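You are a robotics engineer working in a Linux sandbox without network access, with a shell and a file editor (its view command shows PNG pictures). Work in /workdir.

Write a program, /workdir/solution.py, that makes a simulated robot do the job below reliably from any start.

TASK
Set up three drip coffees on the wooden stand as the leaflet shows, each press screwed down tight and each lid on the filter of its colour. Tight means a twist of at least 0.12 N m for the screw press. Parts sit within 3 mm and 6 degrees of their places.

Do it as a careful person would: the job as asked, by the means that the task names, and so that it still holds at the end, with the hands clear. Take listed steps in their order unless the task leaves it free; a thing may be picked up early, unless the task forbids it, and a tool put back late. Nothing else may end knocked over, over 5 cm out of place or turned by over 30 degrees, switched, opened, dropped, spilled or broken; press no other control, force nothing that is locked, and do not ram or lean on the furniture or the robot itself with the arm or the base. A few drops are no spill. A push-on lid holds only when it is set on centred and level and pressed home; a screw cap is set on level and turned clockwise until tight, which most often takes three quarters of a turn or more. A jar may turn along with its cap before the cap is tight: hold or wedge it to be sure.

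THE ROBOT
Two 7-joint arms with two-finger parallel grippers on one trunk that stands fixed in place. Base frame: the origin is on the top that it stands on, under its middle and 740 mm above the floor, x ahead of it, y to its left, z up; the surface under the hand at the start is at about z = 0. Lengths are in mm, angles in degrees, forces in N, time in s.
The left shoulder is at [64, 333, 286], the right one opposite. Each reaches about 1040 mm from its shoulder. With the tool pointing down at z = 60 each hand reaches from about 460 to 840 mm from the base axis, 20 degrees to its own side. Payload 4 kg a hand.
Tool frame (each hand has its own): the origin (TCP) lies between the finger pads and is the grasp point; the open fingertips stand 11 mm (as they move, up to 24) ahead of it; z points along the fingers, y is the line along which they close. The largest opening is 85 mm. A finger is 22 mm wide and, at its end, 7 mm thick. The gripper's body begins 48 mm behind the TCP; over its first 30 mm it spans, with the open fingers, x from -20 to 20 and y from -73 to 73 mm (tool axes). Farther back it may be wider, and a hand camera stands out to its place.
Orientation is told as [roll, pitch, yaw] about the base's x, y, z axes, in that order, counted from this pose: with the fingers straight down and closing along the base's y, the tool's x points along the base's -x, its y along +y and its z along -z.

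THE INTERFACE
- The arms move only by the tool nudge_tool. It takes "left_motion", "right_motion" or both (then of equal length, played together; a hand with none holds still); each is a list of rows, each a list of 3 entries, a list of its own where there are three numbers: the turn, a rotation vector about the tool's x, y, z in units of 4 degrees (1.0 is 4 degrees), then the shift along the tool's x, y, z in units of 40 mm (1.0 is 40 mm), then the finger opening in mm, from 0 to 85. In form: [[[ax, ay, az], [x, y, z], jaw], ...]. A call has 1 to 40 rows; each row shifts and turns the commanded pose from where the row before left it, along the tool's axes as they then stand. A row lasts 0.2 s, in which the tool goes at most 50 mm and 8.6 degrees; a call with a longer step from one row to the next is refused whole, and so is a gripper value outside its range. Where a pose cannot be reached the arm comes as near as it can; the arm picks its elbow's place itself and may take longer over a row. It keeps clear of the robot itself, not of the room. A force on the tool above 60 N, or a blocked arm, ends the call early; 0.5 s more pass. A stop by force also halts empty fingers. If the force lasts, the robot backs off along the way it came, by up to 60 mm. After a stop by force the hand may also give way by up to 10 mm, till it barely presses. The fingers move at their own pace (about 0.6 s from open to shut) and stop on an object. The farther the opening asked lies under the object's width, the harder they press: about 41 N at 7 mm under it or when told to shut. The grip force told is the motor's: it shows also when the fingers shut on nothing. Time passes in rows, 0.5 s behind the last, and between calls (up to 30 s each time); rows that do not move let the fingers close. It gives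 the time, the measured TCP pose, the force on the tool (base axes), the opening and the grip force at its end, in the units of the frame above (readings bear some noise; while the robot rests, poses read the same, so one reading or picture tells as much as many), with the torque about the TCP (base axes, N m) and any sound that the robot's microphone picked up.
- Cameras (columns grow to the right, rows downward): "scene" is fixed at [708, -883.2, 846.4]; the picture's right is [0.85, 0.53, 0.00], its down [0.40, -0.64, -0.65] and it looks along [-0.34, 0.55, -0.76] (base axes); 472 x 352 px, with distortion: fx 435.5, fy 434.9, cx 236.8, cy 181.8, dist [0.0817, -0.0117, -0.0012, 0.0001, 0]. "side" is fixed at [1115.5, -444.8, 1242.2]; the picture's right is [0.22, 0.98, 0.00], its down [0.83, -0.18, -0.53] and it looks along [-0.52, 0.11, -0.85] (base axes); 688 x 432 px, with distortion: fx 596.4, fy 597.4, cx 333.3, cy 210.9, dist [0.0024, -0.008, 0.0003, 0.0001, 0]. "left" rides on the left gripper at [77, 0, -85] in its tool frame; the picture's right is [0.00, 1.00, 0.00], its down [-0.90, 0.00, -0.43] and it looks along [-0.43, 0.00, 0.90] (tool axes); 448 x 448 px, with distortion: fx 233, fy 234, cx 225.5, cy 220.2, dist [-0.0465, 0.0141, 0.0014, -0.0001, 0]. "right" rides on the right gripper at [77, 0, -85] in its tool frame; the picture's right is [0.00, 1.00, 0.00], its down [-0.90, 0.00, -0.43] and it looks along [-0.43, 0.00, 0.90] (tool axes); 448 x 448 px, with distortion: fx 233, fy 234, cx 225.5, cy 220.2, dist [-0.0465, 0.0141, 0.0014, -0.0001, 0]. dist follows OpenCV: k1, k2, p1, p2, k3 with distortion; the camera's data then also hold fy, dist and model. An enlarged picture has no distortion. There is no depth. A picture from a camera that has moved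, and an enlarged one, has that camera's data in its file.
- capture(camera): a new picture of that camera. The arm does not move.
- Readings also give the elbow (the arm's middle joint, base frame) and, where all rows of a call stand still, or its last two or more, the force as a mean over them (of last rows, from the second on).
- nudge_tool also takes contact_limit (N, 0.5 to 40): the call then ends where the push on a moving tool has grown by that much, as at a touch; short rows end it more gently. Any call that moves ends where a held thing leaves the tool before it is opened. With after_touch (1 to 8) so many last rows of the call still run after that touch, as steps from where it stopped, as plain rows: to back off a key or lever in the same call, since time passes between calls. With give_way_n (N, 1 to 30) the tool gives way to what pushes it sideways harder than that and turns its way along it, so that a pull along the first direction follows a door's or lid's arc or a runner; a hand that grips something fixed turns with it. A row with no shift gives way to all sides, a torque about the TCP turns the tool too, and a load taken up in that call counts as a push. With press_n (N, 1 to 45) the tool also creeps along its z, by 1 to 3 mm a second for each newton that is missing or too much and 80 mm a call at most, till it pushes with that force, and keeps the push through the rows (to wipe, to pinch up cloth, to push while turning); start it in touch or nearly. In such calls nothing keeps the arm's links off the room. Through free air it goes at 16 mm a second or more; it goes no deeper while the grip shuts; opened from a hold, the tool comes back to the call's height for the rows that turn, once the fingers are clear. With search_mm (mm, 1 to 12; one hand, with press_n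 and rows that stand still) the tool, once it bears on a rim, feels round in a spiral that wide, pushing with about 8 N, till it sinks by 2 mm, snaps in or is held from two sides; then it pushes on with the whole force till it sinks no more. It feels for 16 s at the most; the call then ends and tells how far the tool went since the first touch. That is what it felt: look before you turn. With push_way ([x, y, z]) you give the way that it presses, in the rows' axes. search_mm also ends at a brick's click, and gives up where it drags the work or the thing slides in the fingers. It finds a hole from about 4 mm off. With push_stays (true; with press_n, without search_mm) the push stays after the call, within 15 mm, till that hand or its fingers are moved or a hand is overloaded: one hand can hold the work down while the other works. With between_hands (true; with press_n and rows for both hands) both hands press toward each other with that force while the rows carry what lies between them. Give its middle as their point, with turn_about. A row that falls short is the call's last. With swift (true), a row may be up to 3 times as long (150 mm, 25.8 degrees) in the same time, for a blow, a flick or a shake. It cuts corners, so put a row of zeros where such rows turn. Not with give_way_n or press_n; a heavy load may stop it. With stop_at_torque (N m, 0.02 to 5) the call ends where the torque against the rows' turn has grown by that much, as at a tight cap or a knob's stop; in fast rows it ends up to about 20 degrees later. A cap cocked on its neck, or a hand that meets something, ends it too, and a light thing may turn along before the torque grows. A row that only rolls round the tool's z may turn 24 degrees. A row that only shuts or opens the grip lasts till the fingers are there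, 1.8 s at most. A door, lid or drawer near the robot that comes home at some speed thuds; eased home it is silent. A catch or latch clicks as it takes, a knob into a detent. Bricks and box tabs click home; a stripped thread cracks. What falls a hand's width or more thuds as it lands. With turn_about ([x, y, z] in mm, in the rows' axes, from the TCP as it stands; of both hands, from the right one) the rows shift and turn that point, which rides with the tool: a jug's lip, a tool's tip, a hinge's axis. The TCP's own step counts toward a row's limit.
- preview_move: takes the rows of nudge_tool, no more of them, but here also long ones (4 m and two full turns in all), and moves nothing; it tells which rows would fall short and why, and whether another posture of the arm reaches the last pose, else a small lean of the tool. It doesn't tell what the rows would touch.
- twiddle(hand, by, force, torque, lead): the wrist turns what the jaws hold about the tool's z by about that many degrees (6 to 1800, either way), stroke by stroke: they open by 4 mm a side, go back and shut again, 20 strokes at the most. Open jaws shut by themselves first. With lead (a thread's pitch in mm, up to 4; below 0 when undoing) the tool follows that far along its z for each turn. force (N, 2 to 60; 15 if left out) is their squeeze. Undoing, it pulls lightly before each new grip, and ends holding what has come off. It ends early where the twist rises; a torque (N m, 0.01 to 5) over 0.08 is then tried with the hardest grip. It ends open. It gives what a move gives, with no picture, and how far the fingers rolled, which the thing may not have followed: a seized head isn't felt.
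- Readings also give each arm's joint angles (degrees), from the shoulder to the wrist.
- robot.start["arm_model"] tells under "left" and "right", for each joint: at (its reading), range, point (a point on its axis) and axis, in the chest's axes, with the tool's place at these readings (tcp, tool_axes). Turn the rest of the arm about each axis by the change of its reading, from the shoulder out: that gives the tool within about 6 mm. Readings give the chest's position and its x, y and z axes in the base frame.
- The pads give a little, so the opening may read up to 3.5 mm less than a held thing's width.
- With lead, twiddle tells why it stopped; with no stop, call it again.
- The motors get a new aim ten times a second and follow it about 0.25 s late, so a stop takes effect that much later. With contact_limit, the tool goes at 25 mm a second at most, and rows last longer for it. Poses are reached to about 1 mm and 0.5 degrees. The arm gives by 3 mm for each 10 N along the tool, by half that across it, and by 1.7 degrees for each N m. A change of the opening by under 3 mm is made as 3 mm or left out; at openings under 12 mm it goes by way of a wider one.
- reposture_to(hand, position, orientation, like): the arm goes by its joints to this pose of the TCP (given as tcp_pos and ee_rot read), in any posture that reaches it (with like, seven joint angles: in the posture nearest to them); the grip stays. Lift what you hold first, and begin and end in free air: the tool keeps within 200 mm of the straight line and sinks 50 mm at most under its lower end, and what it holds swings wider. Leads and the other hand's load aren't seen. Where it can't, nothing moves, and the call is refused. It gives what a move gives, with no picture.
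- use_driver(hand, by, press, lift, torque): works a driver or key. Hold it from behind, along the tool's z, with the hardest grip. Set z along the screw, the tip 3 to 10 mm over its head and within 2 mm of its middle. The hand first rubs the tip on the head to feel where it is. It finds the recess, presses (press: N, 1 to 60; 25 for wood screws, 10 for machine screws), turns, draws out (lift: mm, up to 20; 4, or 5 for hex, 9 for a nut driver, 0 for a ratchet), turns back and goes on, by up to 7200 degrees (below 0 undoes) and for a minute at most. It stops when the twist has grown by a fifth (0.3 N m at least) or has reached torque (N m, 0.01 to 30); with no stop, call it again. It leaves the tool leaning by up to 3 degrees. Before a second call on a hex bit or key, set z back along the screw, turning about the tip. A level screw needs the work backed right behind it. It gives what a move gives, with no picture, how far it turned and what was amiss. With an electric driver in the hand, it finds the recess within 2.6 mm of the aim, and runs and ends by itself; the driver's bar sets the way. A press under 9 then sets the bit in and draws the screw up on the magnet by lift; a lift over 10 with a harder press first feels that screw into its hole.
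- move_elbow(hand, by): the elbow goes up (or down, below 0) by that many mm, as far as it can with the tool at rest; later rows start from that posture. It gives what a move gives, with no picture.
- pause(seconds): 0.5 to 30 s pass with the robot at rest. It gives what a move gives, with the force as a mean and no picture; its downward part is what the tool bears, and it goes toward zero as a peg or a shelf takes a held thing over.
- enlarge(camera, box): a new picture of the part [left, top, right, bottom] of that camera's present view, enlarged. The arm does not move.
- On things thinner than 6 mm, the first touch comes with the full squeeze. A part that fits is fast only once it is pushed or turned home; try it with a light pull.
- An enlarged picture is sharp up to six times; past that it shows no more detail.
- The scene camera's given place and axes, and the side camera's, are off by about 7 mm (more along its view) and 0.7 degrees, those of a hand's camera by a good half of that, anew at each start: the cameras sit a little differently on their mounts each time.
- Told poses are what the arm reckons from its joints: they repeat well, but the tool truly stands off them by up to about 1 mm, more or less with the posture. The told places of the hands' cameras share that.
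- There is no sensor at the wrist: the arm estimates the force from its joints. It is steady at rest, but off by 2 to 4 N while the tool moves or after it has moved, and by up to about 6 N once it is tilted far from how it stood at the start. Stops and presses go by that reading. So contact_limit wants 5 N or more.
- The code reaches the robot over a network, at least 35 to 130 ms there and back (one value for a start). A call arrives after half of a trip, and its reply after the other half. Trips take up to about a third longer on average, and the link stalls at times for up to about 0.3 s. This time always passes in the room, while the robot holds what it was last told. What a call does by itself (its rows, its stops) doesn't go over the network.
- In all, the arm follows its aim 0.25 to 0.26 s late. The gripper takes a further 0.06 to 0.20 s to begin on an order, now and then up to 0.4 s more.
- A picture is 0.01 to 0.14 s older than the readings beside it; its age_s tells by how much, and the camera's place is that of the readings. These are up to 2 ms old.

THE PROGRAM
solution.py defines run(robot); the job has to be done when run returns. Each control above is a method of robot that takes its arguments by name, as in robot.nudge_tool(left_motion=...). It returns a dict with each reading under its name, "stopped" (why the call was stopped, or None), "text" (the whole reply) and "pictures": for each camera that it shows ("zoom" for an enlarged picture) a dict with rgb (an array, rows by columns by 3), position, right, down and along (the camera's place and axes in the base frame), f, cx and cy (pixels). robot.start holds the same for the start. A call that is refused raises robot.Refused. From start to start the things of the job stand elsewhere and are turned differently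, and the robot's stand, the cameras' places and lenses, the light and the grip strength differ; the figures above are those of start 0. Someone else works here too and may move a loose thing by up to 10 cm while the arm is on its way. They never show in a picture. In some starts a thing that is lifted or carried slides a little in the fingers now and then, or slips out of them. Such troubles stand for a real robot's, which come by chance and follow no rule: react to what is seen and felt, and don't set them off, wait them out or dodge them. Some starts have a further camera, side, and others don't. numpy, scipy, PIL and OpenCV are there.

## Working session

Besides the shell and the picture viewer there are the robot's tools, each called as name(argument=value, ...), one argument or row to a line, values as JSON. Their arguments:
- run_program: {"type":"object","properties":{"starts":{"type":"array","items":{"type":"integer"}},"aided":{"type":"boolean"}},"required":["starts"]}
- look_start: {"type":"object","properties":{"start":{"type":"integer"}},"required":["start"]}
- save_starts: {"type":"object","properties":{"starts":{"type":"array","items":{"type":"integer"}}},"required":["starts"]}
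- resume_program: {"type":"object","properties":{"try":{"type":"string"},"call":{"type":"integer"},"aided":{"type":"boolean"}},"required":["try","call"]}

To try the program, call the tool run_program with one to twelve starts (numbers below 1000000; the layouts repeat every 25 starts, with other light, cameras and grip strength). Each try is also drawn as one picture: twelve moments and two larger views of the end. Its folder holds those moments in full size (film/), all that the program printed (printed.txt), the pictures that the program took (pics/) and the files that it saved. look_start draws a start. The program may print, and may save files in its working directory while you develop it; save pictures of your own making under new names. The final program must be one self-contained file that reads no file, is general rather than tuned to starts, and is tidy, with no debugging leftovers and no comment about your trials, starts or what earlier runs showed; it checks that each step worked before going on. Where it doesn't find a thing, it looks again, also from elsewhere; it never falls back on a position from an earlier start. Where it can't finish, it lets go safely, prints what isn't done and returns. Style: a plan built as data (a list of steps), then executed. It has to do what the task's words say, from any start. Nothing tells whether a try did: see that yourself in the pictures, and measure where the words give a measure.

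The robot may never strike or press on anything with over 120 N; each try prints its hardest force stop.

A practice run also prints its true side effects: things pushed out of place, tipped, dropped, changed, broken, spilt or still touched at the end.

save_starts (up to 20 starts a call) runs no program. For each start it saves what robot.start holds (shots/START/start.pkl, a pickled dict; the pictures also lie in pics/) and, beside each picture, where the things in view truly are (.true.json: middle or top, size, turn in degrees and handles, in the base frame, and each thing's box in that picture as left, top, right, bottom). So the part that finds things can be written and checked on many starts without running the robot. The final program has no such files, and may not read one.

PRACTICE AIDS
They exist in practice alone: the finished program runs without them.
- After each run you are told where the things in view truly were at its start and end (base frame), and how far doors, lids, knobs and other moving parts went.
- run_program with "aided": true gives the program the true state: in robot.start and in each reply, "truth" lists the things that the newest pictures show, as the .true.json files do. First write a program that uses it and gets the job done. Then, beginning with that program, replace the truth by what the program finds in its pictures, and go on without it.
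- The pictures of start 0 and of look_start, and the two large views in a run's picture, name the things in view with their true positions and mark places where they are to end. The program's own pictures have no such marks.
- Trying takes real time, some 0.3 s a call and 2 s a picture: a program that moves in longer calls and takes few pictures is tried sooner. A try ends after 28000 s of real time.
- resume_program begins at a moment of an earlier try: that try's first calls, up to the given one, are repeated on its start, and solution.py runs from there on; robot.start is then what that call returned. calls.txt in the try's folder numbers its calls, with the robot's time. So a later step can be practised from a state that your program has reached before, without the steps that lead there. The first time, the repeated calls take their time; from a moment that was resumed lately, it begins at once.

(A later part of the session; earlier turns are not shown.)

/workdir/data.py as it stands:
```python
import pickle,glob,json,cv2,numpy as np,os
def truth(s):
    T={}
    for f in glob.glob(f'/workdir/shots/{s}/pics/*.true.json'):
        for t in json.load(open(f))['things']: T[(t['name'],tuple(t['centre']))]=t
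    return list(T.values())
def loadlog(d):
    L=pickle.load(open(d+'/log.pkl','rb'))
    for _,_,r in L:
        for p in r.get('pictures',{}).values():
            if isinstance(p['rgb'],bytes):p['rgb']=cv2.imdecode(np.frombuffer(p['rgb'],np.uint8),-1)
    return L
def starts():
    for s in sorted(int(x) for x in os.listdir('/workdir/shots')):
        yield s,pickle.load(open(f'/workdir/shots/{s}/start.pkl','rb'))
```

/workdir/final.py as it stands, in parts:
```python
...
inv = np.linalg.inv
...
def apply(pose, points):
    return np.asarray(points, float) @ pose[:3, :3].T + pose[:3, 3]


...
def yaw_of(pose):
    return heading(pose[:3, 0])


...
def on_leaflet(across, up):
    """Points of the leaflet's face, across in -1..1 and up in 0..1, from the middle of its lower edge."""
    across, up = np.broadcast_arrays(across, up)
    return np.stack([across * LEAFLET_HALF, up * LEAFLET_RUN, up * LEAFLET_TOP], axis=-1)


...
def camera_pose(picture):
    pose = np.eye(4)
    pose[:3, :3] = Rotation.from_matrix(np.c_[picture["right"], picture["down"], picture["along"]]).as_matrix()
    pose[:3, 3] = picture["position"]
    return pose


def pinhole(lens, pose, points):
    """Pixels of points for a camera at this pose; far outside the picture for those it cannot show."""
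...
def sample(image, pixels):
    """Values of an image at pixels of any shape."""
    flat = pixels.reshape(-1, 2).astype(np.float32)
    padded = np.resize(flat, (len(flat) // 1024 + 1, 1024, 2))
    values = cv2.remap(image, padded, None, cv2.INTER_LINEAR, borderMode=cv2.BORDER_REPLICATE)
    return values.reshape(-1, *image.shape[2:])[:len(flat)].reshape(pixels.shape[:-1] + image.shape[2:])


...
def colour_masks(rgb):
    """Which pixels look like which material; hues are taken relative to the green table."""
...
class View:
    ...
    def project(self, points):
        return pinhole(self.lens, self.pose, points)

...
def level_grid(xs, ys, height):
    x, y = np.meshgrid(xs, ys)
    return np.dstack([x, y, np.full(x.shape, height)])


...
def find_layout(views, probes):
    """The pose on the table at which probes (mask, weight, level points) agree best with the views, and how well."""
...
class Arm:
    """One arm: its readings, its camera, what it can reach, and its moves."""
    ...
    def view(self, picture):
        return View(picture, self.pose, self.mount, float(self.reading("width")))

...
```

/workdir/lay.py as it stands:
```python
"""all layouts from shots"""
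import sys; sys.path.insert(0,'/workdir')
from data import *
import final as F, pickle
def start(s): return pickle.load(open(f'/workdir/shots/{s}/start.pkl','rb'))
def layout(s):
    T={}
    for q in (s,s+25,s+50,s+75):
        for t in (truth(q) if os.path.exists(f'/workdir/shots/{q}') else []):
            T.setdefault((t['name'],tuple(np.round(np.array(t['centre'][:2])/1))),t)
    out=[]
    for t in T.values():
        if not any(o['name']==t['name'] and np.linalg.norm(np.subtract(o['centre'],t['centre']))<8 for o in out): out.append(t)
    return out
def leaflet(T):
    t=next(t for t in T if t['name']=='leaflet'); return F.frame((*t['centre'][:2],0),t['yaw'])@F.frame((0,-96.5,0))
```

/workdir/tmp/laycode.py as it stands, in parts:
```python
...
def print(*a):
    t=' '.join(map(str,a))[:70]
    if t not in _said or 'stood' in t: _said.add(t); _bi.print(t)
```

View /workdir/tmp/o.png

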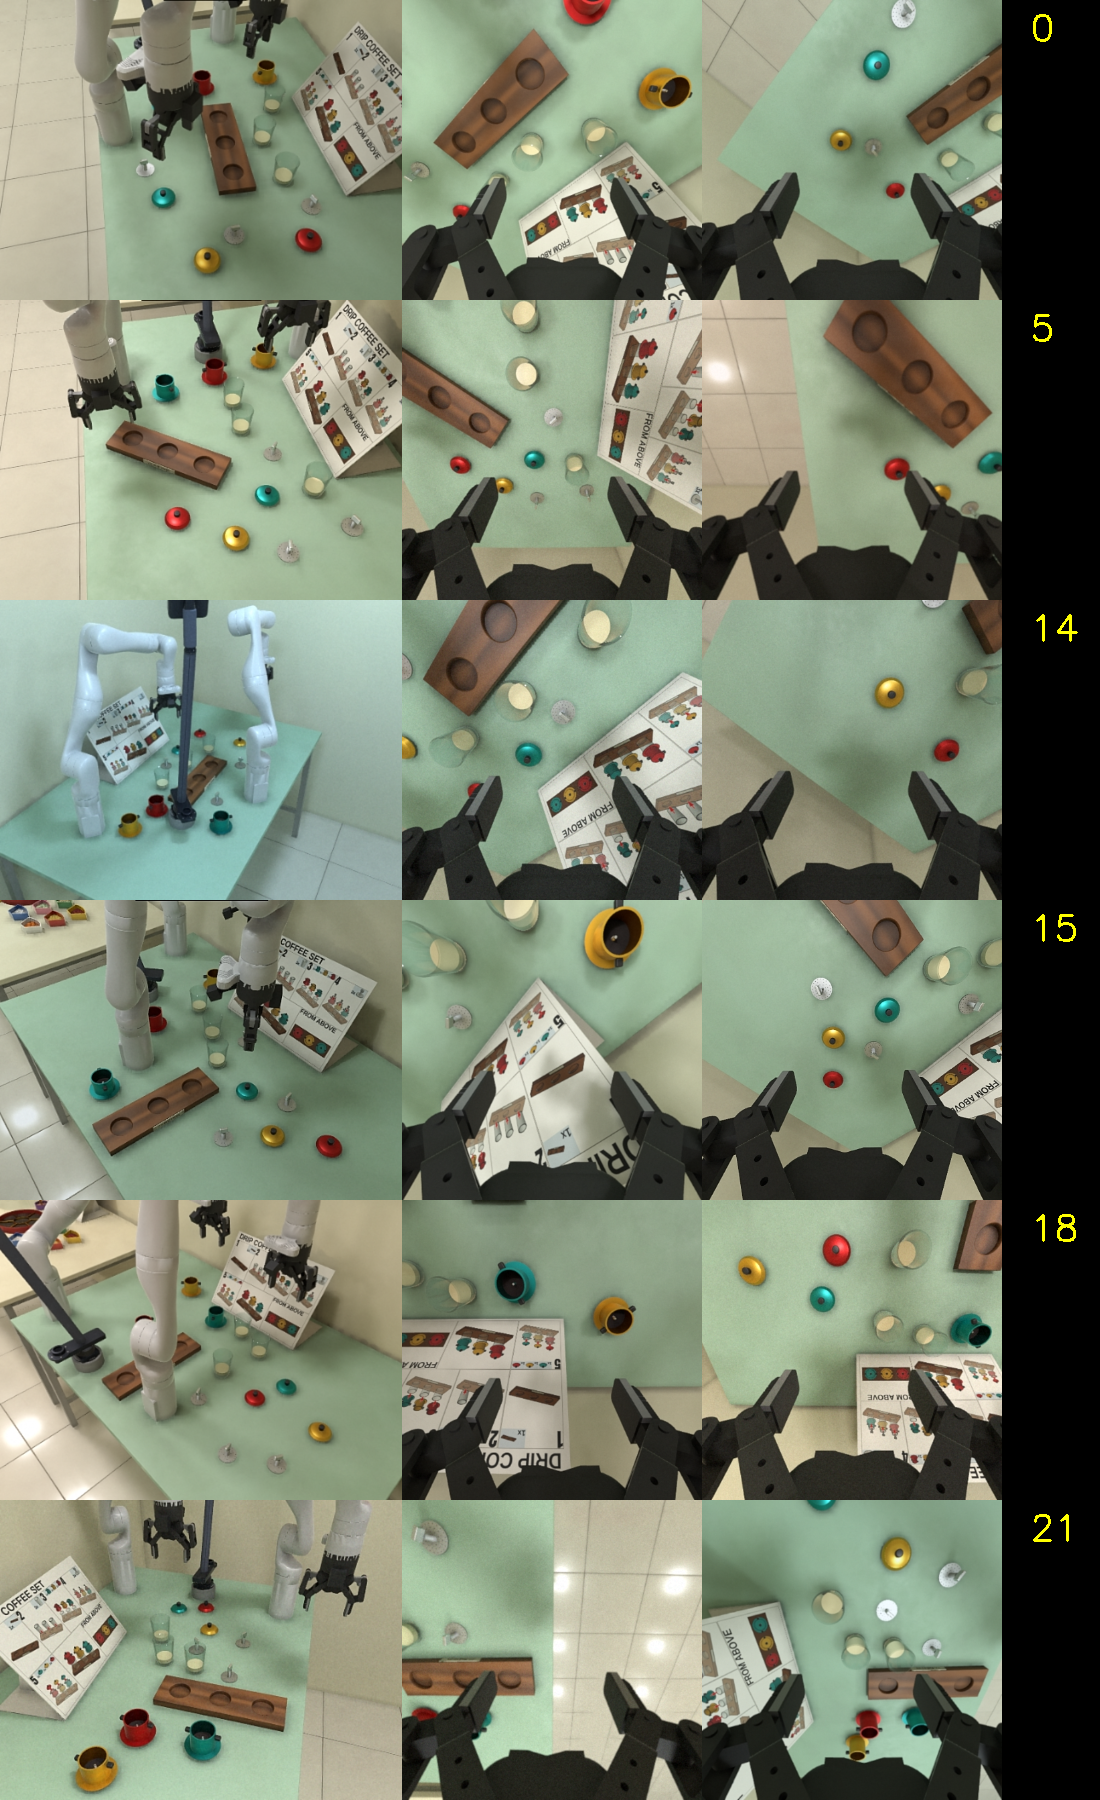

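```bash
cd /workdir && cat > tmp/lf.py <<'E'
import sys; sys.path.insert(0,'/workdir')
from lay import *
import numpy as np, time
from multiprocessing import Pool
F.WORK_AREA=(np.arange(-300.,1100,2),np.arange(-900.,900,2))
class Fixed(F.View):
    def __init__(s,p): super().__init__(p,np.eye(4),F.camera_pose(p),0)
    def shows(s,points):
        px=s.project(points); return np.all((px>1)&(px<np.array(s.rgb.shape[1::-1])-2),axis=-1)
class R: pass
def one(s):
    S=start(s); r=R(); r.start=S
    arms=[F.Arm(r,n,S) for n in('left','right')]
    hv=[a.view(a.lens) for a in arms]; fv=[Fixed(S['pictures'][k]) for k in S['pictures'] if k not in('left','right')]
    L=leaflet(layout(s%25)); out=f'{s} n{len(fv)}'
    def row(l,r_,u): return F.on_leaflet(np.linspace(l,r_,30),u)
    P=[("print", 1, row(0.3, 0.91, 0.17)), ("print", 1, row(0.3, 0.91, 0.245)), ("print", 1, row(-0.33, 0.15, 0.14)),
        ("pale", 1, row(-0.95, 0.95, 0.04)), ("pale", 1, row(0.3, 0.95, 0.33)), ("pale", 1, row(-0.95, -0.4, 0.5)),
        ("table", 1, row(-1, 1, 0) - [0, 14, 0])]
    for views in (hv,hv+fv[:1],hv+fv):
        p,a=F.find_layout(views,P); d=F.inv(L)@p
        out+=f' | {a:.2f} {d[0,3]:5.0f} {d[1,3]:5.0f} {F.yaw_of(d):4.0f}'
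    return out
if __name__=='__main__':
    with Pool(2) as p:
        for o in p.imap(one,sorted(int(x) for x in os.listdir('shots'))): print(o)
E
time python3 tmp/lf.py
```

```text
Still running in the background as job /tmp/bash_jobs.1000/247efed1ec47 (pid 11438).
```

```bash
cat /tmp/bash_jobs.1000/247efed1ec47/stdout /tmp/bash_jobs.1000/247efed1ec47/stderr; top -bn1 | head -12
```

```text
top - 16:22:32 up 13:22,  0 users,  load average: 2.38, 2.01, 1.22
Tasks: 85 total, 3 running, 82 sleep, 0 d-sleep, 0 stopped, 0 zombie
%Cpu(s):100.0 us,  0.0 sy,  0.0 ni,  0.0 id,  0.0 wa,  0.0 hi,  0.0 si,  0.0 st 
MiB Mem :   3984.7 total,   3062.2 free,    601.6 used,    585.1 buff/cache     
MiB Swap:      0.0 total,      0.0 free,      0.0 used.   3383.1 avail Mem 

  PID USER      PR  NI    VIRT    RES    SHR S  %CPU  %MEM     TIME+ COMMAND
11444 agent     20   0  591148 129536  22256 R  98.1   3.2   9:49.77 python3.13
11445 agent     20   0  591148 129532  22248 R  98.1   3.2   9:49.30 python3.13
    1 root      10 -10   68164  14840   9976 S   0.0   0.4   4:39.16 process_a+
    2 root      20   0       0      0      0 S   0.0   0.0   0:00.01 kthreadd
    3 root      20   0       0      0      0 S   0.0   0.0   0:00.00 pool_work+
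```

```bash
cat /tmp/bash_jobs.1000/247efed1ec47/stdout /tmp/bash_jobs.1000/247efed1ec47/stderr
```

```text
0 n2 | 0.53    -6    12   -2 | 0.60    -3    -2   -2 | 0.58   -15     9   -2
1 n2 | 0.57     1    12    2 | 0.64     6    13    2 | 0.69    -8     9   -1
2 n2 | 0.54     8     5   -0 | 0.72   -11     7   -0 | 0.71     0     2   -0
3 n2 | 0.68     2     1   -2 | 0.59     5     4   -2 | 0.61     2     7    1
4 n2 | 0.70     3     9   -0 | 0.70    11    12   -0 | 0.65     6    12   -0
5 n2 | 0.62     5     6    0 | 0.58   -19    10    0 | 0.67     1    10    0
6 n2 | 0.67     2     7    1 | 0.66     2     7    1 | 0.66     2     7    1
7 n2 | 0.71     4    13    0 | 0.73     1    10    0 | 0.77    -2     7    0
8 n2 | 0.65    -3     5   -2 | 0.42     2    -1    1 | 0.39     5     2    1
9 n2 | 0.65    -3     7   -0 | 0.66    -6     5   -0 | 0.62     0     5   -0
10 n2 | 0.69     5     5   -0 | 0.41    -9    14   -3 | 0.44   -12     5   -3
11 n2 | 0.50    -2    12   -1 | 0.40    53    71    2 | 0.22 -1090   113 -112
12 n2 | 0.62     6     7   -2 | 0.60     6     1   -2 | 0.40     6     1   -2
13 n2 | 0.69    -1     5   -0 | 0.69    -1     5   -0 | 0.74    -4     7   -0
14 n2 | 0.62    -3    12   -0 | 0.11  -478   391   48 | 0.25     3     6   -0
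15 n2 | 0.67    -7     3    0 | 0.68    10    -4   -3 | 0.61     7    -1    0
16 n2 | 0.63     7     6   -0 | 0.67     1     6   -0 | 0.67   -10     6   -3
17 n2 | 0.36    11     7   -2 | 0.45     2    10   -2 | 0.52    -3    -2   -2
18 n2 | 0.70    -2     6   -0 | 0.73     2     6   -3 | 0.71    -6     6   -3
19 n2 | 0.53     2     4   -0 | 0.62   -12    -5   -0 | 0.63    -9    -2   -0
20 n2 | 0.60     4     6   -2 | 0.61     7     9    1 | 0.56     2     9    1
21 n2 | 0.43    -6  -501   85 | 0.45    20    23    1 | 0.53   -10     5   -2
22 n2 | 0.46     7    13   -0 | 0.53    -7    -7   -0 | 0.48    -7    -7   -0
23 n2 | 0.70    -1     6   -0 | 0.34    18    26   -0 | 0.47   -13    12   -3
24 n2 | 0.68     1     5   -1 | 0.44     3     2   -1 | 0.53     3     2   -1
25 n2 | 0.71     8    10   -2 | 0.74    -1    12   -2 | 0.70    -1    12   -2
26 n2 | 0.58     4    10   -1 | 0.70     6    13    2 | 0.60   -10     1    2
27 n2 | 0.51    11    13   -0 | 0.64    20    16   -0 | 0.59    14    10   -0
28 n2 | 0.57   -12    15   -2 | 0.69   -15    12   -2 | 0.72    -3    12   -2
29 n2 | 0.49    11     6   -0 | 0.65    -3     3   -0 | 0.66    -3     3   -0
30 n2 | 0.54    -7     2    0 | 0.41     5   -10    3 | 0.44    -3     2    0
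31 n2 | 0.66    10     5    1 | 0.62     4     5    1 | 0.61    -7     4   -2
32 n2 | 0.68     1     4    0 | 0.69    -5     5    0 | 0.67     1     4    0
33 n2 | 0.62     2     4    1 | 0.68    14     4    1 | 0.69     8     4    1
34 n2 | 0.61     0     5   -0 | 0.57    11    10   -0 | 0.41     0    16   -3
35 n2 | 0.44     5    11   -0 | 0.43   -15    -3   -0 | 0.58    -4    -3   -0
36 n2 | 0.68     6     4   -1 | 0.76     3     7   -1 | 0.78     3     7   -1
37 n2 | 0.70    -2    10   -2 | 0.58    -5     2   -2 | 0.66    -5     2   -2
40 n2 | 0.46    -4    11    0 | 0.30    64  -542   87 | 0.37    -4     5   -3
43 n2 | 0.52     2    10   -0 | 0.48     2    10   -0 | 0.46    -2    18   -3
46 n2 | 0.59    -2     8   -2 | 0.65     7    12   -2 | 0.65     2     8   -2
53 n2 | 0.64     5     4   -2 | 0.72    -6    -2   -2 | 0.53    -3     1   -2
54 n2 | 0.60     0     6   -0 | 0.65    -3    -2   -0 | 0.70    -8    -2   -0
55 n2 | 0.51   -15    18    0 | 0.51    -3    10    0 | 0.58    -3     6    0
58 n2 | 0.63    -9     5   -2 | 0.75     2     4   -2 | 0.78     2     4   -2
59 n2 | 0.65    -3     2   -0 | 0.69   -11     5   -0 | 0.60   -11     5   -0
62 n2 | 0.57     1     7    1 | 0.69    -5     7    1 | 0.73   -11     8   -2
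65 n2 | 0.59     1    -1    0 | 0.54     4    -4    0 | 0.63    -2    -3    0
68 n2 | 0.60     6    10   -0 | 0.65     6    10   -0 | 0.66    -2    14   -0
71 n2 | 0.63     2     8   -2 | 0.70     2     8   -2 | 0.71     2     8   -2
80 n2 | 0.58     1     6    0 | 0.64     1     6    0 | 0.67     1     6    0

real	10m17.604s
user	19m34.615s
sys	0m25.408s
```

```bash
cd /workdir && python3 - <<'E'
import sys; sys.path.insert(0,'/workdir')
from lay import *
import cv2, numpy as np
ims=[]
def paint(rgb):
    m=F.colour_masks(rgb); o=np.zeros_like(rgb)
    for k,c in (('table',(0,120,0)),('pale',(255,255,255)),('print',(255,0,0))): o[m[k]>0]=c
    return o
for s in (11,14,23,10,8,40):
    S=start(s); row=[]
    for k in ('scene','side'):
        r=S['pictures'][k]['rgb']
        row+=[cv2.resize(x,(340,240)) for x in (r,paint(r))]
    r=np.hstack(row); cv2.putText(r,str(s),(10,30),0,1,(255,255,0),2)
    ims.append(r)
cv2.imwrite('tmp/o.png',np.vstack(ims)[...,::-1])
E
```

```text
(no output)
```

View /workdir/tmp/o.png

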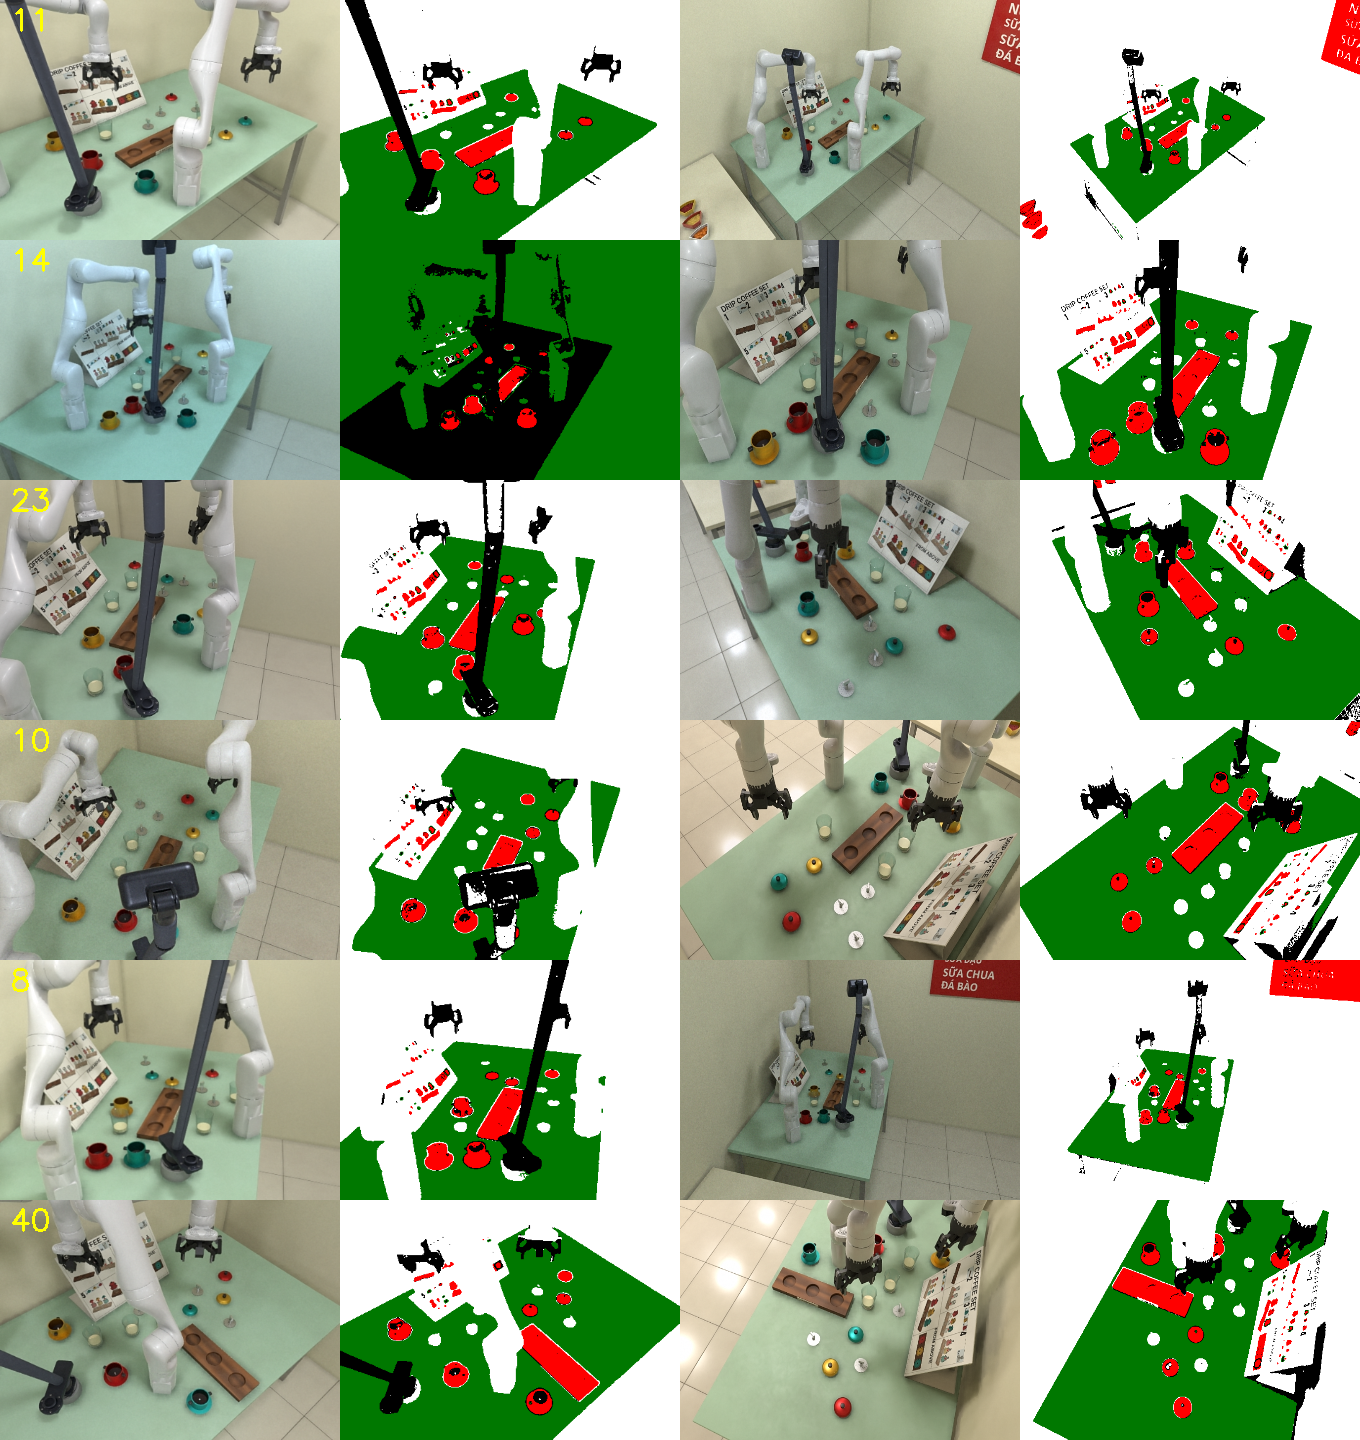

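```bash
cd /workdir && cat > tmp/cast.py <<'E'
import sys; sys.path.insert(0,'/workdir')
from lay import *
import cv2, numpy as np, glob
rows=[]
def stats(p,L):
    rgb=p['rgb']; sh=cv2.GaussianBlur(rgb.astype(np.float32),(0,0),0.6)+2
    pts=F.apply(L,F.level_grid(np.arange(-500,500,20.),np.arange(-600,0,20.),0).reshape(-1,3))
    px=F.pinhole(p,F.camera_pose(p),pts); ok=np.all((px>1)&(px<np.array(rgb.shape[1::-1])-2),axis=1)
    if ok.sum()<100: return None
    v=F.sample(sh,px[ok]); v=v[v[:,1]>60]
    return np.median(np.log(v[:,0]/v[:,1])),np.median(np.log(v[:,2]/v[:,1])),np.median(v[:,1])
D={}
for s in sorted(int(x) for x in os.listdir('shots')):
    S=start(s);L=leaflet(layout(s%25))
    for k,p in S['pictures'].items():
        r=stats(p,L)
        if r: D.setdefault(k,[]).append((s,*r))
for k,v in D.items():
    v=np.array(v); print(k,len(v),'red',np.percentile(v[:,1],[0,5,50,95,100]).round(2),'blue',np.percentile(v[:,2],[0,5,50,95,100]).round(2),'G',np.percentile(v[:,3],[0,50,100]).round())
    print('   bluest',v[np.argsort(-v[:,2])[:4]].round(2).tolist())
E
python3 tmp/cast.py; ls runs | wc -l; ls runs/036_start13 runs/036_start13/pics | head -20
```

```text
scene 51 red [-0.32 -0.2  -0.15 -0.1  -0.07] blue [-0.25 -0.22 -0.18 -0.11 -0.05] G [138. 160. 234.]
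   bluest [[14.0, -0.32, -0.05, 163.64], [16.0, -0.18, -0.1, 154.97], [17.0, -0.22, -0.1, 153.41], [36.0, -0.2, -0.11, 165.17]]
right 51 red [-0.22 -0.2  -0.15 -0.1  -0.09] blue [-0.25 -0.24 -0.18 -0.12 -0.11] G [120. 168. 219.]
   bluest [[13.0, -0.21, -0.11, 164.25], [23.0, -0.19, -0.12, 157.43], [17.0, -0.2, -0.12, 174.11], [24.0, -0.22, -0.13, 195.62]]
left 51 red [-0.28 -0.21 -0.15 -0.09 -0.05] blue [-0.26 -0.24 -0.18 -0.12 -0.07] G [138. 164. 192.]
   bluest [[29.0, -0.25, -0.07, 153.95], [71.0, -0.28, -0.08, 179.56], [13.0, -0.18, -0.11, 182.91], [16.0, -0.2, -0.12, 153.89]]
side 51 red [-0.22 -0.21 -0.15 -0.1  -0.09] blue [-0.25 -0.24 -0.17 -0.12 -0.11] G [127. 164. 198.]
   bluest [[13.0, -0.22, -0.11, 163.23], [26.0, -0.17, -0.12, 178.32], [33.0, -0.21, -0.12, 164.16], [35.0, -0.18, -0.12, 167.53]]
132
runs/036_start13:
calls.txt
film
film.png
pics
printed.txt
solution.py

runs/036_start13/pics:
000_left.json
000_left.png
000_right.json
000_right.png
000_scene.json
000_scene.png
000_side.json
000_side.png
007_left.json
007_left.png
008_zoom.json
```

```bash
cd /workdir && cat > tmp/cast2.py <<'E'
import sys; sys.path.insert(0,'/workdir')
from lay import *
import cv2, numpy as np, glob
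def est(rgb,new):
    shade=cv2.GaussianBlur(rgb.astype(np.float32),(0,0),0.6)+2
    red,blue=np.log(shade[...,0]/shade[...,1]),np.log(shade[...,2]/shade[...,1])
    g=(abs(red+blue+0.36)<0.11)&(abs(red-blue)<0.4)&(shade[...,1]>60) if new else (red<-0.08)&(red>-0.45)&(blue<-0.03)&(blue>-0.45)&(shade[...,1]>60)
    return np.median(red[g]),np.median(blue[g]),g.mean()
def stats(p,L,wall=False):
    rgb=p['rgb']; sh=cv2.GaussianBlur(rgb.astype(np.float32),(0,0),0.6)+2
    pts=F.level_grid(np.arange(-500,500,20.),np.arange(-600,0,20.),0).reshape(-1,3)
    if wall: pts=np.c_[pts[:,0]*1.4,np.full(len(pts),230),-pts[:,1]+280]
    px=F.pinhole(p,F.camera_pose(p),F.apply(L,pts)); ok=np.all((px>1)&(px<np.array(rgb.shape[1::-1])-2),axis=1)
    if ok.sum()<100: return np.nan,np.nan
    v=F.sample(sh,px[ok]); v=v[v[:,1]>60]
    return np.median(np.log(v[:,0]/v[:,1])),np.median(np.log(v[:,2]/v[:,1]))
R=[]
for s in sorted(int(x) for x in os.listdir('shots')):
    S=start(s);L=leaflet(layout(s%25))
    for k,p in S['pictures'].items():
        R.append((s,*stats(p,L),*stats(p,L,True),*est(p['rgb'],0),*est(p['rgb'],1)))
R=np.array(R); P=lambda v:np.nanpercentile(v,[0,2,10,50,90,98,100]).round(3)
print('table sum',P(R[:,1]+R[:,2]));print('wall sum',P(R[:,3]+R[:,4])); print('diff',P(R[:,1]-R[:,2]))
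print('old err',P(np.hypot(R[:,5]-R[:,1],R[:,6]-R[:,2])));print('new err',P(np.hypot(R[:,8]-R[:,1],R[:,9]-R[:,2])),'share',P(R[:,10]))
E
python3 tmp/cast2.py
```

```text
table sum [-0.391 -0.374 -0.358 -0.325 -0.295 -0.279 -0.257]
wall sum [-0.207 -0.203 -0.188 -0.154 -0.066 -0.033 -0.022]
diff [-0.268 -0.108 -0.064  0.027  0.114  0.153  0.166]
old err [0.    0.001 0.002 0.005 0.01  0.019 0.176]
new err [0.    0.001 0.001 0.005 0.01  0.018 0.025] share [0.073 0.204 0.275 0.433 0.543 0.591 0.62 ]
```

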